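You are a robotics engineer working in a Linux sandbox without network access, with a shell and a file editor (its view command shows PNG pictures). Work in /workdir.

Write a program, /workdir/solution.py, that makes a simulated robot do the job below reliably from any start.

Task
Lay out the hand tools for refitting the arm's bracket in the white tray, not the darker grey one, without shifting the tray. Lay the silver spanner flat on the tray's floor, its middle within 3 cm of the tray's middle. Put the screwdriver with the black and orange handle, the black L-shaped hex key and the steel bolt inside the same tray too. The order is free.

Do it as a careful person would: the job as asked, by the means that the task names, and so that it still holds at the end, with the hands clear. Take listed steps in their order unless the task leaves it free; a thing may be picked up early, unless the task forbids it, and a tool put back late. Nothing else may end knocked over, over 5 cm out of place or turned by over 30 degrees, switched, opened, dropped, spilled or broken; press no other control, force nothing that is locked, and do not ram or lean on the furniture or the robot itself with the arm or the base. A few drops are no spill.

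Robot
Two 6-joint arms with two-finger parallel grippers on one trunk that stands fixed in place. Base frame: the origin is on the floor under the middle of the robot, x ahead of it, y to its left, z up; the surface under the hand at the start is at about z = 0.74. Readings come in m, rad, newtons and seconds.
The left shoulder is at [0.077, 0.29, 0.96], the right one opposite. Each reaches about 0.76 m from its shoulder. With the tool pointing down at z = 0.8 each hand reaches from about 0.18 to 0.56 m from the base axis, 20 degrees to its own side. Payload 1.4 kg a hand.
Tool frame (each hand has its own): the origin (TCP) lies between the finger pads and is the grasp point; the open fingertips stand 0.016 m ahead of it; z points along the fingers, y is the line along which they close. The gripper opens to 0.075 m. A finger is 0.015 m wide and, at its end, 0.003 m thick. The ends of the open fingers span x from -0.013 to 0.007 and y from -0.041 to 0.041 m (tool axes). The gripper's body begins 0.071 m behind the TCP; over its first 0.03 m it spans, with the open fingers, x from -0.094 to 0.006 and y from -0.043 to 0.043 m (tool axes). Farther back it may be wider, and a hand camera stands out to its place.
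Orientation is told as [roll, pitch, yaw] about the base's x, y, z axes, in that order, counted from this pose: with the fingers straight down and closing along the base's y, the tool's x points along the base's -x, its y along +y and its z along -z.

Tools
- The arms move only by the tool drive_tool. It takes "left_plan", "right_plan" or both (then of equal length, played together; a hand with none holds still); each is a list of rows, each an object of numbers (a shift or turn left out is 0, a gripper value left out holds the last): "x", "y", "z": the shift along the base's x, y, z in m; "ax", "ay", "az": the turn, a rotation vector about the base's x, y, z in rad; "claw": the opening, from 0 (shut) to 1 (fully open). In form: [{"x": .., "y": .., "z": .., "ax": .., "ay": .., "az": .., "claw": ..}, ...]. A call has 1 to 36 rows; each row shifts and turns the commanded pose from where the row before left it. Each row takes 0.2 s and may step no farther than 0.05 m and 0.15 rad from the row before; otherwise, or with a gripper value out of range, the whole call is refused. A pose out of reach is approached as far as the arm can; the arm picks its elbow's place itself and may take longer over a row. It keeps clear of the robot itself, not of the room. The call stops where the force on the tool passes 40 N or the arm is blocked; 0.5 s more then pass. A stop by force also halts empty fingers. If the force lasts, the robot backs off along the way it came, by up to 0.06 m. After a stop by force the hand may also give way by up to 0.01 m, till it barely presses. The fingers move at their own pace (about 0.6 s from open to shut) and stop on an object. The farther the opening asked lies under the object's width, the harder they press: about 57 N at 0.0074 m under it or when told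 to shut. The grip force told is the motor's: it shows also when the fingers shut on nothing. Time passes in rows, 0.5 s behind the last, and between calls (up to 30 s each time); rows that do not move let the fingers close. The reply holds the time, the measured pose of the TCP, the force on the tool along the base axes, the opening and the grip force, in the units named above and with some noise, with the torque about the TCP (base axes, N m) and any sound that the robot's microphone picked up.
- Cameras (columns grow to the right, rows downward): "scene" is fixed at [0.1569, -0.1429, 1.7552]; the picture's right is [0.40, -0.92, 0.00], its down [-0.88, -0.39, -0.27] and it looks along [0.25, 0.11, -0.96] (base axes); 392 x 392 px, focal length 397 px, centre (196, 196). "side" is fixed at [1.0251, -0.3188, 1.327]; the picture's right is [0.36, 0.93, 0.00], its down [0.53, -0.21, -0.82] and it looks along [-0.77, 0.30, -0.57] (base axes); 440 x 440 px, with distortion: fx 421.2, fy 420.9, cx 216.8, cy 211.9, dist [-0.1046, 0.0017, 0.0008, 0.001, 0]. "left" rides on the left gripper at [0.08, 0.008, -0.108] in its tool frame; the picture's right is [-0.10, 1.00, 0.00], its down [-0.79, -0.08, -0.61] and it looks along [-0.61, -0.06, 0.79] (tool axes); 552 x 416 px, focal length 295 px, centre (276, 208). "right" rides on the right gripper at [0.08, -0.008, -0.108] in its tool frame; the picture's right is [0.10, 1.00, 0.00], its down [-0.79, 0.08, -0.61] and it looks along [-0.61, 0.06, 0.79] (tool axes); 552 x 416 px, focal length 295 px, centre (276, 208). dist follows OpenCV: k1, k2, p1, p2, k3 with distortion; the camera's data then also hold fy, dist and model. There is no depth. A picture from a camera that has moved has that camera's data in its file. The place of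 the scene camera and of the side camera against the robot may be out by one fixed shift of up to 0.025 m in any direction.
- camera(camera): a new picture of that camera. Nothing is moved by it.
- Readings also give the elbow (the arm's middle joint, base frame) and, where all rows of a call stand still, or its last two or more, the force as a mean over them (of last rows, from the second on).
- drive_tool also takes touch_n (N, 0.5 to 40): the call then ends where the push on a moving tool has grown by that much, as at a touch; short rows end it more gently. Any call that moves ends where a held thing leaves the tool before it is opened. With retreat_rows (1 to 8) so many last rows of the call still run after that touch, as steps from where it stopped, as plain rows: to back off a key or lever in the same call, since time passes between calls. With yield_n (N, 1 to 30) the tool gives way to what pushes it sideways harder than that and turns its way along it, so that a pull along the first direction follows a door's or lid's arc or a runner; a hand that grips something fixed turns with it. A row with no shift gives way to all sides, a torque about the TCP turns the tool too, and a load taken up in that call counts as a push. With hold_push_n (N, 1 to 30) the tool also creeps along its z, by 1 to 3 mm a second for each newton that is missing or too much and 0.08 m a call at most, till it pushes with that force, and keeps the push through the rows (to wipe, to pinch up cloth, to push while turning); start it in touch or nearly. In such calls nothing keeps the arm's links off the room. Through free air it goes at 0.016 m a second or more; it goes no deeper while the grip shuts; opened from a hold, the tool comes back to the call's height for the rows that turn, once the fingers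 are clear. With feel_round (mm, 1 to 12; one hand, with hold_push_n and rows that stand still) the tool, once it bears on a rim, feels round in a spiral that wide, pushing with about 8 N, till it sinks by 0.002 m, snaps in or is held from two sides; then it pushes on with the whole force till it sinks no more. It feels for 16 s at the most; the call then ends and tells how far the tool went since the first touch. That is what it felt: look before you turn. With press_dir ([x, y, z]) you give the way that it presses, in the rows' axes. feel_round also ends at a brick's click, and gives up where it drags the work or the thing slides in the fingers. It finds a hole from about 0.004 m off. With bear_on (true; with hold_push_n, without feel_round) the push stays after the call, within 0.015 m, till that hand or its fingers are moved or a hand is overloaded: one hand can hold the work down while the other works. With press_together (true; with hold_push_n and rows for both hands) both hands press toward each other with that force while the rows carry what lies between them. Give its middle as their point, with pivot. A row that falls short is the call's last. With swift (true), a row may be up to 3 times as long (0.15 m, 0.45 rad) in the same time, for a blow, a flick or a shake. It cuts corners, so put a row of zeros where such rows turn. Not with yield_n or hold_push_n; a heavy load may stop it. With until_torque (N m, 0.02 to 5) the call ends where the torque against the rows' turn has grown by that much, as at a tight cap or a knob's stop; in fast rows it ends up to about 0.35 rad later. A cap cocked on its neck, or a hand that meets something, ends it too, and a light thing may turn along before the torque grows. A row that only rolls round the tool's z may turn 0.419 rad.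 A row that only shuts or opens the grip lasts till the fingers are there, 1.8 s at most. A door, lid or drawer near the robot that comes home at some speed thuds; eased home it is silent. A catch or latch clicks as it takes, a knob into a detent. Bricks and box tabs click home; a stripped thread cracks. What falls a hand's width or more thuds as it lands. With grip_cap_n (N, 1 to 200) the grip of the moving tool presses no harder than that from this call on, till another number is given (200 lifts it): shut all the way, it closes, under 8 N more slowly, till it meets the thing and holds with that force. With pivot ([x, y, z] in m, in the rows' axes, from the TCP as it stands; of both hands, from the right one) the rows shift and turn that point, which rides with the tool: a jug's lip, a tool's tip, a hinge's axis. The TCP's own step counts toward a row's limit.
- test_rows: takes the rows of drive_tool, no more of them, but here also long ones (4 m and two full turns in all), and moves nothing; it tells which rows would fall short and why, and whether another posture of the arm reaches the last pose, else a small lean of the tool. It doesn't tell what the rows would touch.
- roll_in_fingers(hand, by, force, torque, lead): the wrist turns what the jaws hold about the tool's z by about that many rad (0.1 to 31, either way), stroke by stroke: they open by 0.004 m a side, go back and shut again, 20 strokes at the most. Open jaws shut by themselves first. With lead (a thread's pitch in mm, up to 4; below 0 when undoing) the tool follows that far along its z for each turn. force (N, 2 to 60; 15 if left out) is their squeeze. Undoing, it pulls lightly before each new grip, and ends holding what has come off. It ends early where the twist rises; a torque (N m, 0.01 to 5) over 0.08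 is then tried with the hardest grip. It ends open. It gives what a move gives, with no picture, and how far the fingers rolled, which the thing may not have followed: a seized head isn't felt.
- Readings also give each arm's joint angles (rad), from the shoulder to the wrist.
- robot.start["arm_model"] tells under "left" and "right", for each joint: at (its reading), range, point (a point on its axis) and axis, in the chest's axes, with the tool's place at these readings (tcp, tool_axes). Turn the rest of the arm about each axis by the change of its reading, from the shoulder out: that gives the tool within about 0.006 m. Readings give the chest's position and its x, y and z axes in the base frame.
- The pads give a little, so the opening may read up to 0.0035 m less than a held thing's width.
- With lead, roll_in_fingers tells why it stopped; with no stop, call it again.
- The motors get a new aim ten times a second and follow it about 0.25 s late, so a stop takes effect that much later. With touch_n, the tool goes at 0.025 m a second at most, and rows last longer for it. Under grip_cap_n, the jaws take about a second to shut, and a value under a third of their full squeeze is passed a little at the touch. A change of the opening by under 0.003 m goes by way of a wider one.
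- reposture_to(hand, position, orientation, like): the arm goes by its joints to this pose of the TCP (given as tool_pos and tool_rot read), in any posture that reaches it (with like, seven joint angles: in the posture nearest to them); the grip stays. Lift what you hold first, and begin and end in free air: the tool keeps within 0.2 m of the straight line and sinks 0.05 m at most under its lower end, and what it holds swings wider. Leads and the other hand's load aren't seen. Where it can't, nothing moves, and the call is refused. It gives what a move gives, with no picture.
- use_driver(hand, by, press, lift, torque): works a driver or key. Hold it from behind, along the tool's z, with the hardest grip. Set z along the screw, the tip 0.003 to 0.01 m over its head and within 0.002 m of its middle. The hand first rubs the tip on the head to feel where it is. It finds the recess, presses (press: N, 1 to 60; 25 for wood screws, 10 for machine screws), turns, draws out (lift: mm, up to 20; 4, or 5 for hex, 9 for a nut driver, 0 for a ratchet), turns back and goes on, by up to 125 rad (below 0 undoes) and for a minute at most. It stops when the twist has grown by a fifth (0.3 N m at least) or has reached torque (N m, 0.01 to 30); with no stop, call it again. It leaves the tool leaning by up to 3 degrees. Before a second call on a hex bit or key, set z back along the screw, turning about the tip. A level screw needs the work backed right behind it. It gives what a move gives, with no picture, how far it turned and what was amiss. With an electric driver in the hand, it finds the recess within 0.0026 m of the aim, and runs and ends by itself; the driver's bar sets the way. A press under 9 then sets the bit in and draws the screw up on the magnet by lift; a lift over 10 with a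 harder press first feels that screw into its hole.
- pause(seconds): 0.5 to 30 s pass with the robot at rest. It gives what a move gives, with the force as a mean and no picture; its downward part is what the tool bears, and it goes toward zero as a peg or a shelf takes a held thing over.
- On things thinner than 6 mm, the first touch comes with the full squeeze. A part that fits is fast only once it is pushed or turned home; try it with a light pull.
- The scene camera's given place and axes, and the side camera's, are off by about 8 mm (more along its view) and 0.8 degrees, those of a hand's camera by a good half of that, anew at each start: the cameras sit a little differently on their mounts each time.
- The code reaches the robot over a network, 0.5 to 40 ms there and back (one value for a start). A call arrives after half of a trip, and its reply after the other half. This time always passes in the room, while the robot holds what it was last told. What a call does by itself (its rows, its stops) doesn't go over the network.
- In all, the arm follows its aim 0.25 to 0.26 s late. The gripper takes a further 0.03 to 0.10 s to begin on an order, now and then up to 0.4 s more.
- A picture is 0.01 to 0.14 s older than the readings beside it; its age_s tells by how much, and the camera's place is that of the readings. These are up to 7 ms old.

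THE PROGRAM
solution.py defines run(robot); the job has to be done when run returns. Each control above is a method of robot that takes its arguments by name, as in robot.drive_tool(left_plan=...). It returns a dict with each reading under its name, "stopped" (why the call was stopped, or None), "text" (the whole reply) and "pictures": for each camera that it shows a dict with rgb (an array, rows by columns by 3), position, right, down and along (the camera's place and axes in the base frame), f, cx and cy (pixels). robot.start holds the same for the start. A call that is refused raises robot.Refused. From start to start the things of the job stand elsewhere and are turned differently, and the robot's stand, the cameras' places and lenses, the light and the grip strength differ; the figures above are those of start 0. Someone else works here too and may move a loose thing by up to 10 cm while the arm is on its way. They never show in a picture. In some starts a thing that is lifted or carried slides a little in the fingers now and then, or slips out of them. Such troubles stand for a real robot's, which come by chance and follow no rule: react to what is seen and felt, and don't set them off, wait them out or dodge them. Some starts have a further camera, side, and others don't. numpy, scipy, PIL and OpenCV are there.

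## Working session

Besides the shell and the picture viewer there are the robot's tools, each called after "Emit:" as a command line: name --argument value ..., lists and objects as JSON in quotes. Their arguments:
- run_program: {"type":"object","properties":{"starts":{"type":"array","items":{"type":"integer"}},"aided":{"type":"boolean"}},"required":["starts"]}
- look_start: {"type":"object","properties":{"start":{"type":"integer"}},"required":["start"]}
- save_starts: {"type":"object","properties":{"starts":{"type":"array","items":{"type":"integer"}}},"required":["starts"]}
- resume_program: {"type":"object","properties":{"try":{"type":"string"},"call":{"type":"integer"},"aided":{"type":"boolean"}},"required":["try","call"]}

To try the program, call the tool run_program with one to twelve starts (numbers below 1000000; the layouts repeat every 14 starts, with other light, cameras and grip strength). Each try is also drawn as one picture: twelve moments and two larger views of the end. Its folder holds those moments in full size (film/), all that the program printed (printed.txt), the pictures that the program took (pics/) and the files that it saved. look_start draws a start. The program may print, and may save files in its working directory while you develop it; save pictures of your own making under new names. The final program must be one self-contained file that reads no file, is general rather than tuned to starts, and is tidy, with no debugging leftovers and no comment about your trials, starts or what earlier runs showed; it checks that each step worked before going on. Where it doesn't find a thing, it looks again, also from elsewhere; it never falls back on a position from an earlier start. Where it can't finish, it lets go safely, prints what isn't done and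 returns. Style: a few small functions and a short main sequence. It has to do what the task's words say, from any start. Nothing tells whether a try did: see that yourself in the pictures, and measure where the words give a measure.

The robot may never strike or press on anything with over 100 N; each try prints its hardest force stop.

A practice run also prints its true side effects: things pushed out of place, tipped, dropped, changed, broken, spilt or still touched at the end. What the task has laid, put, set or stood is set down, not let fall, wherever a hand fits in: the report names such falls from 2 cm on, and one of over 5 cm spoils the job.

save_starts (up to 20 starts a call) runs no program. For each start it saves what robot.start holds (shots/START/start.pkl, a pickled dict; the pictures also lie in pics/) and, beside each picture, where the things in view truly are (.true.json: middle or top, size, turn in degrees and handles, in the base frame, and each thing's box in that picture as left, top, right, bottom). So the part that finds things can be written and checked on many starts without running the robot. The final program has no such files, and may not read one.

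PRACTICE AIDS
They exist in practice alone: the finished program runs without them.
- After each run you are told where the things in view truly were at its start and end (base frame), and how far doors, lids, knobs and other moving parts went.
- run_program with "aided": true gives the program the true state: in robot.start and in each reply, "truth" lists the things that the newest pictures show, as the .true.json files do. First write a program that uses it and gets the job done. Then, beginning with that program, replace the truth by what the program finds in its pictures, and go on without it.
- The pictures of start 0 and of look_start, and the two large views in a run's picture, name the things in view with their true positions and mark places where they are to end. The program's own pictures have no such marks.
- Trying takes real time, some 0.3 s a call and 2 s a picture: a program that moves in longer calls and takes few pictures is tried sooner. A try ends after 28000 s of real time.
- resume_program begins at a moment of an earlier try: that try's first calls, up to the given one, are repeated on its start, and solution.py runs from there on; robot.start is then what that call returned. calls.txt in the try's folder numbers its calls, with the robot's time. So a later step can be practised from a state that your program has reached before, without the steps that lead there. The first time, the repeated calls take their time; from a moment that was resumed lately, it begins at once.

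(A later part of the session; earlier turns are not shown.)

```bash
cd /workdir && cat core.py
```

```text
"""Lay the spanner, the screwdriver, the hex key and the bolt out in the white tray.

The hand cameras are calibrated on their own fingertips and the table's grain. Things are found by
fitting their outlines to top views of the table. A pose on the table is (x, y, yaw, mirror).
The hand frame is the base frame turned by the hand's (roll, pitch, yaw), with its origin at the TCP.
"""
import copy
import itertools
from collections import namedtuple

import cv2
import numpy as np
from scipy.optimize import least_squares
from scipy.spatial import cKDTree
from scipy.spatial.transform import Rotation

TABLE = 0.74
WORK_AREA = ((0.10, -0.68), (0.86, 0.62))
PIXEL = 0.001
TRAY_HALF, FLOOR_HALF = np.array([0.15, 0.12]), np.array([0.135, 0.105])
RIM, FLOOR, TAPER = 0.035, 0.003, 0.006
ROBOT_FRONT = 0.168
PADS = np.array([0.003, 0, -0.01])
TIP, FULL_OPENING, PLAY = 0.016, 0.075, 0.022
LOW = TABLE + TIP
HOVER, CARRY = LOW + 0.05, LOW + 0.07
TILTS, ROLLS = np.radians([0, 10, 18, 25, 32, -12]), np.radians([0, 12, -12])
SURE, FAIR, TRAY_SEEN = 0.74, 0.55, 0.42

# Places from which a hand looks: x, y toward its own side, z and forward tilt.
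PARK = (0.27, 0.36, 0.99, 0.0)
NEAR_SURVEY = ((0.25, 0.17, 0.99, 0.0), (0.39, 0.15, 0.96, 0.0))
SIDE_SURVEY = ((0.43, 0.33, 0.95, 0.0), PARK)
FAR_SURVEY = ((0.50, 0.10, 0.93, 0.45), (0.57, 0.28, 0.92, 0.5), (0.55, 0.42, 0.92, 0.5), (0.40, 0.42, 0.96, 0.0))

# A tool's x runs along it, and grips are places on that line. Its parts are rods: cue, two ends, radius.
Tool = namedtuple("Tool", "name height width grips around parts")
SPANNER = Tool("spanner", 0.005, 0.012, (0, -0.022, 0.022, -0.042, 0.042), "bare", (
    ("steel", -0.062, 0, 0.062, 0, 0.006), ("any", -0.076, 0, -0.075, 0, 0.011), ("any", 0.070, 0, 0.071, 0, 0.0125)))
SCREWDRIVER = Tool("screwdriver", 0.0155, 0.032, (0,), "not black", (
    ("black", -0.016, 0, 0.014, 0, 0.015), ("orange", -0.044, -0.006, -0.044, 0.006, 0.010),
    ("orange", 0.039, -0.002, 0.039, 0.002, 0.010), ("any", 0.054, 0, 0.147, 0, 0.0028)))
HEX_KEY = Tool("hex key", 0.0025, 0.005, (0, -0.02), "not black", (
    ("black", -0.052, 0, 0.032, 0, 0.0027), ("black", 0.038, 0.006, 0.038, 0.031, 0.0027)))
BOLT = Tool("bolt", 0.008, 0.010, (0,), "bare", (
    ("steel", -0.021, 0, 0.021, 0, 0.005), ("any", -0.0285, -0.006, -0.0285, 0.006, 0.0037)))
TOOLS = (SPANNER, SCREWDRIVER, HEX_KEY, BOLT)

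Grasp = namedtuple("Grasp", "arm offset flip tilt roll")


class Setback(Exception):
    """A step did not work."""


# ---------------------------------------------------------------- plane geometry

def wrap(angle):
    return (angle + np.pi) % (2 * np.pi) - np.pi


def grid(*ranges):
    return np.stack(np.meshgrid(*ranges, indexing="ij"), -1).reshape(-1, len(ranges))


def steps(reach, step):
    count = int(reach / step + 1e-9)
    return np.arange(-count, count + 1) * step


def combine(places, turns):
    return np.c_[np.repeat(places, len(turns), 0), np.tile(turns, (len(places), 1))]


def at_height(poses, height):
    return np.concatenate([poses[..., :2], np.full(poses.shape[:-1] + (1,), height)], -1)


def place_points(poses, points):
    """Points of a thing's own frame, on the table for each of the poses."""
    x, y, yaw, mirror = (np.asarray(poses)[..., k, None] for k in range(4))
    u, v = points[:, 0], points[:, 1] * mirror
    return np.stack([x + u * np.cos(yaw) - v * np.sin(yaw), y + u * np.sin(yaw) + v * np.cos(yaw)], -1)


def tray_margin(tray, points, half):
    """How far points lie inside a rectangle about the tray's middle; below 0 outside."""
    c, s = np.cos(tray[2]), np.sin(tray[2])
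    return (half - abs((points - tray[:2]) @ [[c, -s], [s, c]])).min(-1)


def discs(tool, spacing=0.008):
    """The tool's footprint as rows of x, y and radius."""
    return np.vstack([np.linspace((u0, v0, r), (u1, v1, r), 2 + int(np.hypot(u1 - u0, v1 - v0) / spacing))
                      for _, u0, v0, u1, v1, r in tool.parts])


def gap_to_tools(points, poses):
    """Distance from points to the nearest of the tools at the given poses."""
    gap = np.full(points.shape[:-1], np.inf)
    for tool, pose in poses.items():
        distance, nearest = cKDTree(place_points(pose, discs(tool))).query(points)
        gap = np.minimum(gap, distance - discs(tool)[nearest, 2])
    return gap


# ---------------------------------------------------------------- pictures

def axes(picture):
    return np.column_stack([picture["right"], picture["down"], picture["along"]])


def project(picture, points):
    ray = (points - picture["position"]) @ axes(picture)
    return ray[..., :2] / np.maximum(ray[..., 2:], 1e-3) * picture["f"] + (picture["cx"], picture["cy"])


def on_table(picture, pixels, height=TABLE):
    ray = np.c_[(pixels - (picture["cx"], picture["cy"])) / picture["f"], np.ones(len(pixels))] @ axes(picture).T
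    return picture["position"][:2] + ray[:, :2] * (height - picture["position"][2]) / ray[:, 2:]


def ramp(value, low, high):
    return np.clip((value - low) / (high - low), 0, 1)


def colour_cues(rgb, seen):
    """Maps from 0 to 1 of what each pixel looks like, judged against the wood and its surroundings."""
    def shades(image):
        level = np.log(image + np.float32(8))
        return level.mean(2), level[..., 0] - level[..., 2], level[..., 0] - level[..., 1]
    (light, warm, red), (ground_light, ground_warm, _) = shades(rgb), shades(cv2.medianBlur(rgb, 101))
    wood = seen & (warm > 0.35) & (warm < 1.25) & (red < 0.5) & (light > 3.9)
    wood_light, wood_warm, wood_red = (np.median(x[wood]) for x in (light, warm, red)) if wood.any() else (5, 0.7, 0.25)
    edges = cv2.morphologyEx(light, cv2.MORPH_GRADIENT, cv2.getStructuringElement(cv2.MORPH_CROSS, (3, 3)))
    edges = cv2.erode(cv2.dilate(edges, np.ones((5, 5))), np.ones((9, 9)))
    on_white = ramp(wood_warm - ground_warm, 0.25, 0.4) * ramp(ground_light - wood_light, -0.4, -0.2)
    against_white = np.maximum(ramp(ground_light - light, 0.22, 0.42), ramp(edges, 0.07, 0.17))
    against_wood = ramp(ground_warm - warm, 0.1, 0.3)
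    cool = np.maximum(against_wood, on_white * against_white * ramp(wood_warm - warm, 0.1, 0.3))
    dark = np.maximum(ground_light, wood_light - 0.2) - light
    black = np.maximum(ramp(dark, 0.35, 0.7), ramp(dark, 0.05, 0.25) * against_wood)
    orange = ramp(red - wood_red, 0.1, 0.2) * ramp(-red, -1.1, -0.9) * ramp(warm, 0.5, 0.7)
    anything = np.maximum.reduce([cool, black, orange])
    neutral = ramp(warm, -0.45, -0.25) * ramp(red, -0.25, -0.12)
    grey = neutral * ramp(wood_warm - warm, 0.25, 0.4)
    return {"steel": cool * neutral, "black": black, "orange": orange, "any": anything, "bare": 1 - anything,
            "not black": 1 - black, "pale": grey * ramp(light - wood_light, -0.8, -0.5),
            "white": grey * ramp(light - wood_light, -0.2, 0.05)}


class TopView:
    """A picture redrawn as seen from above, with cues from -1 (no) over 0 (hidden) to 1 (yes)."""

    def __init__(self, picture, area=WORK_AREA):
        self.picture, self.corner = picture, np.array(area[0])
        x, y = np.meshgrid(*(np.arange(low, high, PIXEL) for low, high in zip(*area)), indexing="ij")
        pixels = np.float32(project(picture, np.dstack([x, y, np.full_like(x, TABLE)])) - 0.5)
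        clear = picture.get("clear", np.ones(picture["rgb"].shape[:2], np.uint8))
        eye = picture["position"]
        steep = np.hypot(x - eye[0], y - eye[1]) < 2.2 * (eye[2] - TABLE)
        self.seen = np.pad((steep & (cv2.remap(clear, pixels, None, cv2.INTER_NEAREST) > 0))[1:-1, 1:-1], 1)
        self.rgb = cv2.remap(picture["rgb"], pixels, None, cv2.INTER_LINEAR, borderMode=cv2.BORDER_REFLECT)
        self.cues = {name: np.where(self.seen, 2 * cv2.blur(cue, (3, 3)) - 1, 0)
                     for name, cue in colour_cues(self.rgb, self.seen).items()}

    def parallax(self, points, height, power=1):
        eye = self.picture["position"]
        return eye[:2] + (points - eye[:2]) * ((eye[2] - TABLE) / (eye[2] - TABLE - height)) ** power

    def cells(self, poses, points, height):
        return np.rint((self.parallax(place_points(poses, points), height) - self.corner) / PIXEL).astype(np.int32)

    def cue_at(self, cue, poses, points, height):
        cell = np.clip(self.cells(poses, points, height), 0, np.array(self.seen.shape) - 1)
        return self.cues[cue][cell[..., 0], cell[..., 1]]

    def without(self, tray, tools):
        """The view with the tray's wall and the given tools blanked out."""
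        keep = np.ones(self.seen.shape, np.uint8)
        corners = np.array([(-1, -1), (-1, 1), (1, 1), (1, -1)])
        for height in np.linspace(0, RIM, 6):
            cv2.polylines(keep, [self.cells(tray, corners * (TRAY_HALF - 0.005), height)[:, ::-1].copy()], True, 0, 16)
        for tool, pose in tools.items():
            body = discs(tool, 0.003)
            for (row, column), radius in zip(self.cells(pose, body, tool.height), body[:, 2]):
                cv2.circle(keep, (int(column), int(row)), int((1.2 * radius + 0.007) / PIXEL), 0, -1)
        view = copy.copy(self)
        view.cues = {name: cue * keep for name, cue in self.cues.items()}
        return view

    def score(self, template, poses):
        """How well a template agrees with the view, 1 at best, less a share for its most contradicted part."""
        agreement = contradiction = 0
        for cue, points, height, weight in template:
            values = self.cue_at(cue, poses, points, height)
            agreement = agreement + weight * values.mean(-1)
            contradiction = np.maximum(contradiction, np.maximum(-values, 0).mean(-1))
        return agreement - 0.35 * contradiction ** 2

    def peaks(self, cue, radius, height, count):
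        """Places, some millimetres apart, where the cue is strongest."""
        strength = cv2.GaussianBlur(np.float32(self.cues[cue]), (0, 0), 0.7 * radius / PIXEL)
        strength += 0.7 * cv2.GaussianBlur(np.float32(self.cues["bare"]), (0, 0), 2.5 * radius / PIXEL) * (strength > -0.4)
        rows, columns = np.array(strength.shape) // 5
        cells = strength[:rows * 5, :columns * 5].reshape(rows, 5, columns, 5).swapaxes(1, 2).reshape(-1, 25)
        best = np.argsort(-cells.max(1))[:count]
        cell = np.c_[divmod(best, columns)] * 5 + np.c_[divmod(cells[best].argmax(1), 5)]
        return self.parallax(self.corner + cell * PIXEL, height, -1)


# ---------------------------------------------------------------- finding things

def tool_template(tool, spacing):
    """Weighted groups of sample points: each part shows its cue, and bare ground lies on all four sides."""
    points, outline = grid(steps(0.165, 0.001), steps(0.045, 0.001)), discs(tool, 0.001)
    gaps = np.linalg.norm(points[:, None] - outline[:, :2], axis=2) - outline[:, 2]
    on_ring = (abs(gaps.min(1) - 0.0035) < 0.0003) | (abs(gaps.min(1) - 0.007) < 0.0005)
    ring, outward = points[on_ring], (points - outline[gaps.argmin(1), :2])[on_ring]
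    side = np.rint(np.arctan2(outward[:, 1], outward[:, 0]) / (np.pi / 2)) % 4
    sides = [(tool.around, ring[side == k][::int(spacing / 0.001) | 1], tool.height) for k in range(4)]
    parts = []
    for cue, u0, v0, u1, v1, r in tool.parts:
        length = np.hypot(u1 - u0, v1 - v0)
        rod = grid(np.linspace(-0.6 * r, length + 0.6 * r, 3 + int((length + r) / spacing)), [-0.55 * r, 0, 0.55 * r])
        top = tool.height + 0.75 * min(r, tool.height)
        parts.append((cue, place_points((u0, v0, np.arctan2(v1 - v0, u1 - u0), 1), rod), top))
    return [(cue, points, height, 0.5 * len(points) ** 0.5 / sum(len(other[1]) ** 0.5 for other in groups))
            for groups in (sides, parts) for cue, points, height in groups]


COARSE = {tool: tool_template(tool, 0.012) for tool in TOOLS}
FINE = {tool: tool_template(tool, 0.002) for tool in TOOLS}


def tray_score(view, poses):
    """How well a view agrees with the tray: a white floor, and pale up to its rim or foot but not beyond."""
    def rings(insets):
        along, across = (steps(half - 0.03, 0.0225) for half in TRAY_HALF)
        return np.vstack([part for x, y in TRAY_HALF - np.c_[insets] for part in (grid(along, [-y, y]), grid([-x, x], across))])

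    def pale(*insets):
        return np.minimum(view.cue_at("pale", poses, rings(np.array(insets)), RIM),
                          view.cue_at("pale", poses, rings(np.array(insets) + TAPER), 0)).mean(-1)
    floor = view.cue_at("white", poses, grid(steps(0.1, 0.033), steps(0.07, 0.035)), FLOOR).mean(-1)
    return 0.2 * floor + 0.4 * pale(0.001, 0.003, 0.008) - 0.4 * pale(-0.001, -0.003, -0.008, -0.02)


def climb(score, pose, shifts, radius):
    """Improve a pose by ever finer steps; returns its score and the pose."""
    moves = grid(*[[0, -1, 1, -2, 2]] * 3, [0])
    for shift in shifts:
        poses = pose + moves * (shift, shift, shift / radius, 0)
        scores = score(poses)
        pose = poses[scores.argmax()]
    return scores.max(), pose


def fit_tray(views):
    """The tray's best pose over all the views, with its score in the view that shows it best."""
    def score(poses):
        return sum(tray_score(view, poses) for view in views)
    places = grid(np.arange(0.3, 0.75, 0.015), steps(0.45, 0.015))
    filled = sum(view.cue_at("pale", np.c_[places, np.tile((0, 1), (len(places), 1))], grid(*[steps(0.1, 0.025)] * 2), FLOOR)
                 for view in views).mean(-1)
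    poses = combine(places[np.argsort(-filled)[:150]], grid(np.radians(np.arange(-90, 90, 6)), [1]))
    pose = climb(score, poses[score(poses).argmax()], (0.006, 0.004, 0.002, 0.001), 0.15)[1]
    return max(tray_score(view, pose) for view in views), pose


def fit_tool(view, tool, expected=None, trust=0.1):
    """The tool's best score and pose in a view; a fit where it was expected wins a tie and gains the trust."""
    def fit(start, shifts):
        return climb(lambda poses: view.score(FINE[tool], poses), start, shifts + (0.002, 0.001, 0.0005), 0.05)
    cue, *_, radius = tool.parts[0]
    turns = grid(np.radians(np.arange(-180, 180, 6)), [1, -1] if tool is HEX_KEY else [1])
    poses = combine(view.peaks(cue, radius, tool.height, 900), turns)
    starts = poses[np.argsort(-view.score(COARSE[tool], poses))[:12]]
    score, pose = max((fit(start, ()) for start in starts), key=lambda found: found[0])
    if expected is not None:
        near_score, near = fit(expected, (0.005, 0.003))
        if near_score > score - 0.08:
            return near_score + trust, near
    return score, pose


# ---------------------------------------------------------------- the arms

def hand_outline(opening):
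    """Corner points of the two fingers and of the gripper's body, in the hand frame."""
    finger = np.array([(-0.007, 0, -TIP), (-0.007, 0.003, -TIP), (0.010, 0, -TIP), (-0.007, 0.024, 0.05),
                       (-0.007, 0.027, 0.07), (-0.007, 0, 0.07), (0.09, 0, 0.06), (0.09, 0.026, 0.06)])
    finger[:, 1] += opening / 2
    half = max(0.052, opening / 2 + 0.027)
< truncated lines 296-489 >
...els if len(places) >= 15 else None


def find_wrist_error(arm, pictures):
    """The turn of the hand against its readings that makes the pictures agree on the table's grain."""
    views = [arm.view(picture) for picture in pictures]
    links = [(i, j, shared_pixels(views[i], views[j])) for i, j in itertools.combinations(range(len(views)), 2)]

    def misfit(unknown):
        jitter = unknown[3:].reshape(-1, 6)
        cameras = [arm.corrected(picture, unknown[:3], row) for picture, row in zip(pictures, jitter)]
        gaps = [(on_table(cameras[i], pixels[0]) - on_table(cameras[j], pixels[1])).ravel() / 0.001
                for i, j, pixels in links if pixels]
        return np.concatenate(gaps + [unknown[:3] / 0.05, (jitter / np.repeat([0.007, 0.003], 3)).ravel()])
    return least_squares(misfit, np.zeros(3 + 6 * len(pictures)), loss="soft_l1").x[:3]


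def calibrate(arm):
    """Look over the table, calibrate the hand's camera on those pictures and return their top views."""
    pictures = []
    for station in NEAR_SURVEY + SIDE_SURVEY:
        arm.visit(station)
        pictures.append(arm.snapshot())
    arm.mount_error = find_mount_error(arm, pictures)
    arm.wrist_error = find_wrist_error(arm, pictures)
    return [arm.view(picture) for picture in pictures]


# ---------------------------------------------------------------- planning

def hand_at(grasp, poses, height):
    """The position and the axes of a hand whose pads grasp a tool lying at these poses."""
    heading = Rotation.from_rotvec(np.multiply.outer(poses[..., 2] + grasp.flip, (0, 0, 1)))
    hand = heading.as_matrix() @ Rotation.from_euler("yx", (-grasp.tilt, grasp.roll)).as_matrix()
    grip = place_points(poses, np.array([(grasp.offset, 0)]))[..., 0, :]
    return at_height(grip - (hand @ PADS)[..., :2], height), hand


def lookout(grasp, tool, pose):
    """Where the grasp's hand sees the tool from as nearly above as the arm allows: position and axes."""
    places = []
    for tilt in TILTS[TILTS >= 0]:
        position, hand = hand_at(grasp._replace(offset=discs(tool)[:, 0].mean(), tilt=tilt), pose, LOW)
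        position += hand @ (-0.02, 0, 0.1)
        position[0] = max(position[0], ROBOT_FRONT + 0.02 - (hand @ grasp.arm.mount)[0])
        places.append((grasp.arm.strain(position + (0.02, 0, 0), hand) + tilt ** 2, position, hand))
    return min(places, key=lambda place: place[0])[1:]


def crowding(body, poses, tray, others):
    """A cost that rises as a body of discs comes near the tray's wall or the other tools."""
    points = place_points(poses, body)
    to_wall = np.maximum(tray_margin(tray, points, FLOOR_HALF), -tray_margin(tray, points, TRAY_HALF))
    to_wall, to_tools = ((gap - body[:, 2]).min(-1) for gap in (to_wall, gap_to_tools(points, others)))
    return 3 * np.maximum(0, 1 - to_wall / 0.025) ** 2 + 2 * np.maximum(0, 1 - to_tools / 0.025) ** 2


def effort(tool, grasp, poses, tray, others):
    """The cost of having a hand at a tool that lies at these poses: its lean, its reach and its fingers' room."""
    cost = 1.5 * grasp.tilt ** 2 + 0.5 * (grasp.tilt < 0) + 12 * abs(grasp.offset) + abs(grasp.roll)
    cost = cost + sum(grasp.arm.strain(*hand_at(grasp, poses, height)) for height in (LOW, CARRY))
    along = grasp.offset + np.cos(grasp.flip) * np.array([-0.016, 0.002, 0.02])
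    fingers = grid(along, np.array([-0.5, 0.5]) * (tool.width + PLAY), [0.005])
    cost[np.isfinite(cost)] += 0.5 * crowding(fingers, poses[np.isfinite(cost)], tray, others)
    return cost


def grasps(arms, tool, pose, tray, others):
    """The ways of taking the tool across its length, with their costs, the best first."""
    ways = itertools.starmap(Grasp, itertools.product(arms, tool.grips, (0, np.pi), TILTS, ROLLS))
    found = [(effort(tool, grasp, pose[None], tray, others)[0] + 10 * abs(grasp.roll)
              + np.linalg.norm(pose[:2] - grasp.arm.base[:2]), grasp) for grasp in ways]
    return sorted((way for way in found if np.isfinite(way[0])), key=lambda way: way[0])


def spots_for(tool, pose, tray, others):
    """The poses in which the tool could lie in the tray, and their costs."""
    half = (0.01, 0.01) if tool is SPANNER else FLOOR_HALF - 0.03
    places = place_points(tray, grid(steps(half[0], 0.01), steps(half[1], 0.01)))
    spots = combine(places, grid(np.radians(np.arange(-180, 180, 10)), [pose[3]]))
    spots = spots[tray_margin(tray, place_points(spots, discs(tool)), FLOOR_HALF).min(1) > 0.008]
    costs = crowding(discs(tool, 0.012), spots, tray, others) + np.linalg.norm(spots[:, :2] - pose[:2], axis=1)
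    costs += 0.1 * abs(wrap(spots[:, 2] - pose[2]))
    return spots, costs + 100 * (tool is SPANNER) * np.linalg.norm(spots[:, :2] - tray[:2], axis=1)


def routes(tool, ways, spots, costs, tray, others, slack=0):
    """For the spots within slack of the best: the whole cost, the grasp at the start and at the end."""
    totals, best = np.full(len(spots), np.inf), np.empty((len(spots), 2), object)
    for (cost, grasp), roll in itertools.product(ways, ROLLS):
        turned, bounds = grasp._replace(roll=roll), cost + costs + abs(roll - grasp.roll)
        rivals = np.flatnonzero(bounds < np.minimum(totals, totals.min() + slack))
        if len(rivals):
            whole = bounds[rivals] + effort(tool, turned, spots[rivals], tray, others)
            for k, total in zip(rivals, whole):
                if total < totals[k]:
                    totals[k], best[k, 0], best[k, 1] = total, grasp, turned
    return totals, best


# ---------------------------------------------------------------- the job

class Job:
    """What is known of the tray and the tools, and the steps that change it."""

    def __init__(self, robot):
        self.robot, self.arms = robot, [Arm(robot, "right"), Arm(robot, "left")]
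        self.tray, self.poses, self.scene_shift = None, {}, np.zeros(3)
        self.set_down, self.failed = set(), []

    def others(self, tool):
        return {other: pose for other, pose in self.poses.items() if other is not tool}

    def in_tray(self, tool):
        body = discs(tool)
        return (tray_margin(self.tray, place_points(self.poses[tool], body), TRAY_HALF) - body[:, 2]).min() > 0.002

    def is_laid(self, tool):
        return tool in self.poses and self.in_tray(tool) and (
            tool is not SPANNER or np.linalg.norm(self.poses[tool][:2] - self.tray[:2]) < 0.02)

    def park(self, but=None):
        for arm in self.arms:
            if arm is not but:
                arm.visit(PARK)

    def scene_view(self):
        self.park()
        picture = self.robot.camera(camera="scene")["pictures"]["scene"]
        return TopView(dict(picture, position=picture["position"] + self.scene_shift))

    def all_views(self):
        """Views of the table, taken as they are asked for, the likeliest first."""
        for stations in (NEAR_SURVEY, SIDE_SURVEY, FAR_SURVEY):
            for arm in self.arms:
                self.park(but=arm)
                for station in stations:
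                    arm.visit(station)
                    yield arm.view()
        yield self.scene_view()

    def survey(self, views):
        """Find the tray, from more views if the first four don't show it well, and then the tools."""
        seen = list(itertools.islice(views, 3))
        for view in views:
            seen.append(view)
            score, tray = fit_tray(seen)
            print("tray", score, tray)
            if score > TRAY_SEEN:
                self.tray = tray
                for tool, its_views in zip(TOOLS, itertools.tee(itertools.chain(seen, views), len(TOOLS))):
                    self.find(tool, its_views)
                return
        raise Setback("the white tray is not to be seen")

    def begin(self):
        """Calibrate the cameras and find everything."""
        self.park()
        right, left = (calibrate(arm) for arm in self.arms)
        self.survey(itertools.chain(right[:2], left[:2], right[2:], left[2:], self.all_views()))
        score, in_scene = fit_tray([self.scene_view()])
        print("scene", score, in_scene)
        if score > TRAY_SEEN and np.linalg.norm((self.tray - in_scene)[:2]) < 0.06:
            self.scene_shift[:2] = (self.tray - in_scene)[:2]

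    def find(self, tool, views, trust=0.1):
        """Look through views until the tool is found for sure; if it isn't seen, it becomes unknown."""
        best, expected = FAIR, self.poses.pop(tool, None)
        for view in views:
            score, pose = fit_tool(view.without(self.tray, self.others(tool)), tool, expected, trust)
            print("fit", tool.name, round(score, 2), pose)
            if score > best:
                best, self.poses[tool] = score, pose
            if best > SURE:
                break

    def look_at(self, arm, tool, trust=0.1):
        """Find the tool again in a picture of this hand; returns whether it is where it was thought to be."""
        expected = self.poses[tool]
        self.find(tool, [arm.view(area=(expected[:2] - 0.28, expected[:2] + 0.28))], trust)
        if tool not in self.poses:
            raise Setback("it is not where it was expected")
        return np.linalg.norm(wrap(self.poses[tool] - expected) * (1, 1, 0.1, 1)) < 0.022

    def look_from_above(self, tool, grasp):
        grasp.arm.rise(CARRY)
        grasp.arm.move(*lookout(grasp, tool, self.poses[tool]), FULL_OPENING)
        return self.look_at(grasp.arm, tool)

    def room_for_screwdriver(self, spanner_spots):
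        """What it would cost to bring the screwdriver, for each way of laying the spanner."""
        if SCREWDRIVER not in self.poses or self.is_laid(SCREWDRIVER):
            return 0
        pose = self.poses[SCREWDRIVER]
        spots, costs = spots_for(SCREWDRIVER, pose, self.tray, {})
        ways = grasps(self.arms, SCREWDRIVER, pose, self.tray, {})
        totals = np.minimum(routes(SCREWDRIVER, ways, spots, costs, self.tray, {}, np.inf)[0], 10)
        best = np.argsort(totals)[:400]
        return [(totals[best] + crowding(discs(SCREWDRIVER, 0.02), spots[best], self.tray, {SPANNER: spanner})).min()
                for spanner in spanner_spots]

    def plan(self, tool, held=None):
        """The best grasp, the spot in the tray, and the grasp as it is when the tool is set down there."""
        pose, others = self.poses[tool], self.others(tool)
        ways = [(0, held)] if held else [(cost + 0.5 * self.failed.count((tool, grasp)), grasp)
                                         for cost, grasp in grasps(self.arms, tool, pose, self.tray, others)]
        spots, costs = spots_for(tool, pose, self.tray, others)
        if tool is SPANNER:
            costs += self.room_for_screwdriver(spots)
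        totals, best = routes(tool, ways, spots, costs, self.tray, others)
        if not np.isfinite(totals.min()):
            raise Setback("no hand can bring it to the tray")
        k = totals.argmin()
        print("plan", tool.name, best[k, 0].arm.name, "cost", totals[k].round(2), np.round(best[k, 0].offset, 3), np.degrees(best[k, 0][2:]).round(), np.degrees(best[k, 1].roll).round(), spots[k])
        return best[k, 0], spots[k], best[k, 1]

    def approach(self, tool):
        """Bring a hand over the tool, following it if it has moved; returns the grasp."""
        for _ in range(4):
            grasp = self.plan(tool)[0]
            self.park(but=grasp.arm)
            if self.look_from_above(tool, grasp):
                grasp.arm.move(*hand_at(grasp, self.poses[tool], HOVER), tool.width + PLAY)
                if self.look_at(grasp.arm, tool, trust=0.2):
                    return grasp
        raise Setback("it does not stay in one place")

    def check_hold(self, arm, tool):
        if not 0.6 * tool.width < arm.opening < tool.width + 0.012:
            raise Setback("it is not in the fingers")

    def pick(self, tool, grasp):
        """Feel down to the table, grip the tool and lift it; returns the grasp as it came out."""
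        arm, pose = grasp.arm, self.poses[tool]
        target, hand = hand_at(grasp, pose, LOW + FLOOR * self.in_tray(tool))
        eye = arm.position + hand @ arm.mount
        left = arm.lower(target, hand)
        print("down", round(left, 4))
        if left > 0.009:
            raise Setback("the fingers met something above the table")
        arm.ease(1 if self.in_tray(tool) else 5)
        self.set_down.discard(tool)
        arm.set_opening(0)
        self.check_hold(arm, tool)
        middle = pose[:2] + (eye[:2] - pose[:2]) * left / (eye[2] - TABLE)
        offset = ((arm.position + hand @ PADS)[:2] - middle) @ (np.cos(pose[2]), np.sin(pose[2]))
        arm.rise(CARRY)
        self.check_hold(arm, tool)
        return grasp._replace(offset=offset)

    def put(self, tool, held):
        """Carry the tool over, set it down on the tray's floor and see where it lies."""
        arm = held.arm
        _, spot, grasp = self.plan(tool, held)
        arm.move(*hand_at(grasp, spot, CARRY), pace=0.03)
        self.check_hold(arm, tool)
        left = arm.lower(*hand_at(grasp, spot, LOW + FLOOR), patience=2)
        print("landed", round(left, 4))
        self.check_hold(arm, tool)
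        arm.release()
        self.poses[tool] = spot
        self.set_down.add(tool)
        self.look_from_above(tool, grasp)

    def let_go(self):
        """Set down whatever a hand still holds, and lift the hands clear."""
        for arm in self.arms:
            if arm.reading[arm.name + "_gripper_force"] > 5 and arm.opening > 0.001:
                arm.lower(at_height(arm.position, LOW))
                arm.release()
            arm.rise(CARRY)

    def transfer(self, tool):
        """One try at bringing the tool to its place; after a setback it is looked for anew."""
        grasp = None
        try:
            if tool in self.poses:
                grasp = self.approach(tool)
                return self.put(tool, self.pick(tool, grasp))
        except Setback as trouble:
            print(f"{tool.name}: {trouble}")
            self.failed.append((tool, grasp))
            self.let_go()
        self.find(tool, self.all_views())

    def bring(self, tool):
        """Keep trying until the tool has been set down in its place, or is not to be found."""
        for _ in range(6):
            if tool in self.set_down and self.is_laid(tool):
                return
            self.transfer(tool)
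            if tool not in self.poses:
                return

    def left_to_do(self):
        return [tool for tool in TOOLS if not self.is_laid(tool)]


def run(robot):
    job = Job(robot)
    try:
        job.begin()
        for _ in range(3):
            for tool in TOOLS:
                job.bring(tool)
            job.survey(job.all_views())
            if not job.left_to_do():
                break
        job.park()
    except Setback as trouble:
        print(trouble)
        job.let_go()
    print("not done:", [tool.name for tool in job.left_to_do()])
```

```bash
cd /workdir && cat dev/wrap.py && cat dev/sm.py && ls runs
```

```text
# ---- development logging
import pickle as _pickle, traceback as _tb, time as _time
np.set_printoptions(precision=4, suppress=True, linewidth=200)
_run, _print, _LOG, _OUT, _JOB = run, print, [], [], []
_NAMES = {"cross screwdriver": "screwdriver", "hex key": "hex key", "bolt": "bolt", "spanner": "spanner", "white tray": "tray"}
def print(*a):
    _OUT.append(" ".join(str(x) for x in a))
_init = Job.__init__
def _newinit(self, robot):
    _init(self, robot); _JOB.append(self)
Job.__init__ = _newinit
class _Robot:
    def __init__(s, r): s.r, s.start, s.Refused, s.last, s.n = r, r.start, r.Refused, {}, 0
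    def __getattr__(s, name):
        def call(**k):
            out = getattr(s.r, name)(**k); s.n += 1
            tr = {_NAMES[t["name"]]: t for t in out.get("truth", []) if t["name"] in _NAMES and "centre" in t}
            job = _JOB[0]
            if name == "drive_tool":
                h = "left" if "left_plan" in k else "right"; rows = k[h + "_plan"]
                d = [round(sum(r.get(a, 0) for r in rows), 4) for a in "xyz"]
                if any(rows) :
                    print("   #%d t%.1f" % (s.n, out["time_s"]), h[0], len(rows), d, {a: b for a, b in k.items() if "plan" not in a}, rows[0].get("claw", ""), "->", out[h + "_tool_pos"], out[h + "_tool_rot"], "F", out[h + "_ft_force"], "op", out[h + "_opening"], out[h + "_gripper_force"], (out["stopped"] or "")[:110], [l for l in out["text"].split("\n") if "sound" in l or "short" in l or "heard" in l] or "")
            if name == "camera":
                c = k["camera"]; arm = [a for a in job.arms if a.name == c]
                _LOG.append(dict(n=s.n, cam=c, pic=out["pictures"][c], truth=tr, tray=job.tray, poses={t.name: p for t, p in job.poses.items()},
                                 arm=arm and dict(mount_error=arm[0].mount_error, wrist_error=arm[0].wrist_error, opening=arm[0].opening, position=arm[0].position)))
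                print("   #%d picture %d %s" % (s.n, len(_LOG) - 1, c))
            for n, t in tr.items():
                o = s.last.get(n)
                if o is None or np.abs(np.subtract(o["centre"], t["centre"])).max() > 0.0015 or abs(o["yaw"] - t["yaw"]) > 1.5 or abs(o["tilt"] - t["tilt"]) > 1.5:
                    print("      TRUE", n, t["centre"], "yaw", t["yaw"], "tilt", t["tilt"], t["foot_top_z"]); s.last[n] = t
            return out
        return call
def run(robot):
    t0 = _time.process_time()
    try:
        _run(_Robot(robot))
    except Exception:
        print(_tb.format_exc()); _print(_tb.format_exc())
    cal = {a.name: (a.mount_error, a.wrist_error) for a in _JOB[0].arms}
    print("cal", {k: (v[0] * 1000, np.degrees(v[1])) for k, v in cal.items()}, "cpu", _time.process_time() - t0)
    _pickle.dump(dict(log=_LOG, cal=cal), open("log.pkl", "wb"))
    open("trace.txt", "w").write("\n".join(_OUT) + "\n")
    _print([l for l in _OUT if "done" in l][-1:])
import sys,glob,re
for d in sorted(sum([glob.glob(f'/workdir/runs/{a}*/trace.txt') for a in sys.argv[1:]],[])):
    print('==',d.split('/')[-2])
    for l in open(d):
        l=l.rstrip()
        if l.startswith('   #') or l.startswith('      TRUE'): continue
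        print(re.sub(r' +',' ',l)[:170])
002_start0
003_start0
004_start1
004_start4
004_start6
005_start0
006_start0
007_start0
007_start4
008_start0
009_start0
010_start0
010_start1
010_start2
010_start3
011_start2
012_start10
012_start11
012_start12
012_start13
012_start5
012_start6
012_start7
012_start8
012_start9
```

```bash
cd /workdir && sed -n 288,492p core.py; cmp <(cat core.py dev/wrap.py) solution.py && echo same
```

```text
def hand_outline(opening):
    """Corner points of the two fingers and of the gripper's body, in the hand frame."""
    finger = np.array([(-0.007, 0, -TIP), (-0.007, 0.003, -TIP), (0.010, 0, -TIP), (-0.007, 0.024, 0.05),
                       (-0.007, 0.027, 0.07), (-0.007, 0, 0.07), (0.09, 0, 0.06), (0.09, 0.026, 0.06)])
    finger[:, 1] += opening / 2
    half = max(0.052, opening / 2 + 0.027)
    return finger, finger * (1, -1, 1), grid([-0.007, 0.094], [-half, half], [0.064, 0.1])


class Arm:
    """One arm with its gripper and camera. A hand is the matrix of the hand frame's true axes."""

    def __init__(self, robot, name):
        self.robot, self.name, self.reading = robot, name, robot.start
        self.side = 1 if name == "left" else -1
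        self.base = np.array([0.06, 0.3 * self.side, 0.96])
        along, right = np.array([0.6095, -0.0597 * self.side, -0.7905]), np.array([0.0975 * self.side, 0.9952, 0])
        self.mount = np.array([-0.08, 0.008 * self.side, 0.1076])
        self.mount_axes = np.column_stack([right, np.cross(along, right), along])
        self.mount_error, self.wrist_error = np.zeros(3), np.zeros(3)

    @property
    def position(self):
        return np.array(self.reading[self.name + "_tool_pos"])

    @property
    def opening(self):
        return self.reading[self.name + "_opening"]

    @property
    def push(self):
        return self.reading[self.name + "_ft_force"][2]

    def wrist(self, position, hand):
        """The wrist's centre from the shoulder, the arm's outward direction and the last link's axes."""
        centre = position + hand @ (0.044, 0, 0.1664) - self.base
        out = centre * (1, 1, 0) / np.linalg.norm(centre[..., :2], axis=-1, keepdims=True)
        ahead = np.cross(np.cross((0, 0, 1), out), hand[..., 2])
        ahead /= np.linalg.norm(ahead, axis=-1, keepdims=True)
        return centre, out, np.stack([ahead, np.cross(hand[..., 2], ahead), hand[..., 2]], -1)

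    def misturn(self, position, hand, error):
        """The hand turned by an error that is fixed in the arm's last link."""
        link = self.wrist(position, hand)[2]
        return link @ Rotation.from_rotvec(error).as_matrix() @ link.swapaxes(-1, -2) @ hand

    def strain(self, position, true_hand):
        """A cost that rises as the arm stretches out or the hand nears the robot; infinite out of reach."""
        cost = 0
        for hand in (true_hand, self.misturn(position, true_hand, -self.wrist_error)):
            rear = np.minimum((hand[..., 0, :] @ hand_outline(0)[2].T).min(-1), hand[..., 0, :] @ self.mount - 0.032)
            room = position[..., 0] + rear - ROBOT_FRONT
            centre, out, link = self.wrist(position, hand)
            lean = np.arctan2(link[..., 2, 0], (link[..., 0] * out).sum(-1))
            far = (centre * out).sum(-1) - 0.02 - 0.074 * np.sin(lean)
            high = centre[..., 2] + 0.074 * np.cos(lean)
            bend = np.arccos(np.clip((far ** 2 + high ** 2 - 0.264 ** 2 - 0.2524 ** 2) / (2 * 0.264 * 0.2524), -1, 1))
            shoulder = np.arctan2(far, high) - np.arctan2(0.2524 * np.sin(bend), 0.264 + 0.2524 * np.cos(bend))
            pitch = np.pi - lean - shoulder - bend - 0.24
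            roll = np.arccos(np.clip((hand[..., 0] * link[..., 0]).sum(-1), -1, 1))
            free = (bend > 0.5) & (bend < 2.6) & (abs(pitch) < 1.5) & (roll < 1.95) & (hand[..., 0, 0] > -0.9)
            squeeze = 2 * np.maximum(0, 0.9 - bend) ** 2 + np.maximum(0, 1 - room / 0.02) ** 2
            cost = cost + np.where(free & (room > -0.003), squeeze, np.inf)
        return cost

    def drive(self, rows):
        for first in range(0, len(rows), 36):
            try:
                self.reading = self.robot.drive_tool(**{self.name + "_plan": rows[first:first + 36]})
            except self.robot.Refused as refusal:
                raise Setback(f"the {self.name} arm refused a move: {refusal}")
            if self.reading["stopped"]:
                raise Setback(f"the {self.name} arm was stopped: {self.reading['stopped']}")

    def move(self, position, hand=None, opening=None, pace=0.04):
        """Go smoothly along a straight line from where the hand is read to be."""
        start = np.r_[self.position, self.reading[self.name + "_tool_rot"]]
        goal = np.r_[position, start[3:]]
        if hand is not None:
            goal[3:] = Rotation.from_matrix(self.misturn(goal[:3], hand, -self.wrist_error)).as_euler("xyz")
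        span = goal - start
        share = np.linspace(0, 1, 2 + int(1.5 * max(np.linalg.norm(span[:3]) / pace, abs(span[3:]).sum() / 0.14)))
        path = start + np.outer(share ** 2 * (3 - 2 * share), span)
        turns = Rotation.from_euler("xyz", path[:, 3:])
        rows = [dict(zip(("x", "y", "z", "ax", "ay", "az"), map(float, row)))
                for row in np.c_[np.diff(path[:, :3], axis=0), (turns[1:] * turns[:-1].inv()).as_rotvec()]]
        if opening is not None:
            rows[0]["claw"] = opening / FULL_OPENING
        self.drive(rows)

    def rise(self, height):
        for _ in range(5):
            if self.position[2] < height - 0.008:
                self.move(at_height(self.position, height), pace=0.025)
                if "robot's body" in self.reading["text"]:
                    self.drive([{"x": 0.008}])

    def visit(self, station):
        x, y, z, tilt = station
        goal = np.array([x, y * self.side, z])
        if np.linalg.norm(self.position - goal) > 0.02:
            self.rise(CARRY)
            self.move(goal, Rotation.from_euler("y", -tilt).as_matrix(), FULL_OPENING)

    def set_opening(self, opening):
        self.drive([{"claw": opening / FULL_OPENING}])

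    def ease(self, push):
        """Back off upward until the hand presses less than this or comes free."""
        resting = self.position[2]
        for _ in range(8):
            if self.push > push and self.position[2] < resting + 0.001:
                self.drive([{"z": 0.003}])

    def release(self):
        """Lift the fingertips off what they rest on, and open a little."""
        self.ease(-np.inf)
        self.set_opening(min(FULL_OPENING, self.opening + 0.016))

    def lower(self, target, hand=None, patience=3):
        """Step down until the soft arm presses or no longer follows; returns how far over the target that is."""
        stalls, left = 0, self.position[2] - target[2]
        while left > -0.012 and stalls < (patience if left < 0.008 else 2 if self.push > 8 else 9):
            step = 0.003 if stalls else float(np.clip(left / 3, 0.003, 0.012))
            if left > 0.007 and not stalls:
                self.move(target + (0, 0, left - step), hand)
            else:
                self.drive([{"z": -step}])
            sunk, left = left - (self.position[2] - target[2]), self.position[2] - target[2]
            stalls = stalls + 1 if sunk < 0.4 * step else 0
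        return left

    def snapshot(self):
        self.drive([{}, {}])
        return self.robot.camera(camera=self.name)["pictures"][self.name]

    def corrected(self, picture, wrist_error, jitter=np.zeros(6)):
        """The picture with its camera's true pose."""
        hand = axes(picture) @ self.mount_axes.T
        position = picture["position"] - hand @ self.mount
        hand = self.misturn(position, hand, wrist_error + jitter[:3])
        right, down, along = (hand @ self.mount_axes).T
        position = position + jitter[3:] + hand @ (self.mount + self.mount_error)
        return dict(picture, position=position, right=right, down=down, along=along)

    def in_hand_frame(self, picture, mount_error):
        right, down, along = self.mount_axes.T
        return dict(picture, position=self.mount + mount_error, right=right, down=down, along=along)

    def view(self, picture=None, area=WORK_AREA):
        """A top view from this hand's camera, with the gripper blanked out."""
        picture = picture or self.snapshot()
        clear = np.ones(picture["rgb"].shape[:2], np.uint8)
        for part in hand_outline(self.opening):
            corners = project(self.in_hand_frame(picture, self.mount_error), part)
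            cv2.fillConvexPoly(clear, cv2.convexHull(np.int32(corners)), 0)
        return TopView(dict(self.corrected(picture, self.wrist_error), clear=cv2.erode(clear, np.ones((5, 5)))), area)


# ---------------------------------------------------------------- calibration

def find_mount_error(arm, pictures):
    """How far the camera sits off its place, from the open fingertips: dark in all the pictures."""
    red = np.max([cv2.GaussianBlur(picture["rgb"][..., 0], (3, 3), 0) for picture in pictures], 0)
    dark = cv2.morphologyEx(np.uint8(red < 0.5 * np.median(red[:130])), cv2.MORPH_OPEN, np.ones((3, 3)))
    labels = cv2.connectedComponents(dark)[1]
    gripper = labels == np.bincount(labels[dark > 0], minlength=1).argmax()
    seen = []
    for first, last in ((120, 272), (280, 432)):
        rows, columns = np.nonzero(gripper[:, first:last])
        if not len(rows):
            return np.zeros(3)
        seen.append((first + 0.5 + columns[rows <= rows.min() + 2].mean(), rows.min()))
    tips = np.array([(-0.006, -0.039, -0.0135), (-0.006, 0.039, -0.0135)])
    fit = least_squares(lambda e: (project(arm.in_hand_frame(pictures[0], e), tips) - seen).ravel(), np.zeros(3))
    return fit.x if fit.cost < 8 and np.linalg.norm(fit.x) < 0.03 else np.zeros(3)


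def grain(view):
    """The view's fine texture, and the places around which it is all wood."""
    wood = np.uint8((view.cues["bare"] > 0) & (view.cues["pale"] < 0))
    wood = cv2.erode(cv2.morphologyEx(wood, cv2.MORPH_CLOSE, np.ones((3, 3))), np.ones((35, 35)))
    blue = np.float32(view.rgb[..., 2])
    return cv2.GaussianBlur(blue, (0, 0), 1) - cv2.GaussianBlur(blue, (0, 0), 4), wood


def shared_pixels(first, second):
    """The pixels at which the pictures of two views show the same grain, or None if there are few."""
    (texture, wood), (other, other_wood), pairs = grain(first), grain(second), []
    for i, j in np.argwhere((wood & other_wood)[60:-60:14, 60:-60:14]) * 14 + 60:
        window, patch = other[i - 56:i + 57, j - 56:j + 57], texture[i - 16:i + 17, j - 16:j + 17]
        _, best, _, (dj, di) = cv2.minMaxLoc(cv2.matchTemplate(window, patch, cv2.TM_CCOEFF_NORMED))
        if best > 0.6:
            pairs.append(((i, j), (i + di - 40, j + dj - 40)))
    if len(pairs) < 15:
        return None
    places = first.corner + np.array(pairs) * PIXEL
    places = places[cv2.findHomography(places[:, 0], places[:, 1], cv2.RANSAC, 0.0015)[1].ravel() > 0]
    pixels = [project(view.picture, at_height(places[:, k], TABLE)) for k, view in enumerate((first, second))]
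    return pixels if len(places) >= 15 else None


def find_wrist_error(arm, pictures):
    """The turn of the hand against its readings that makes the pictures agree on the table's grain."""
same
```

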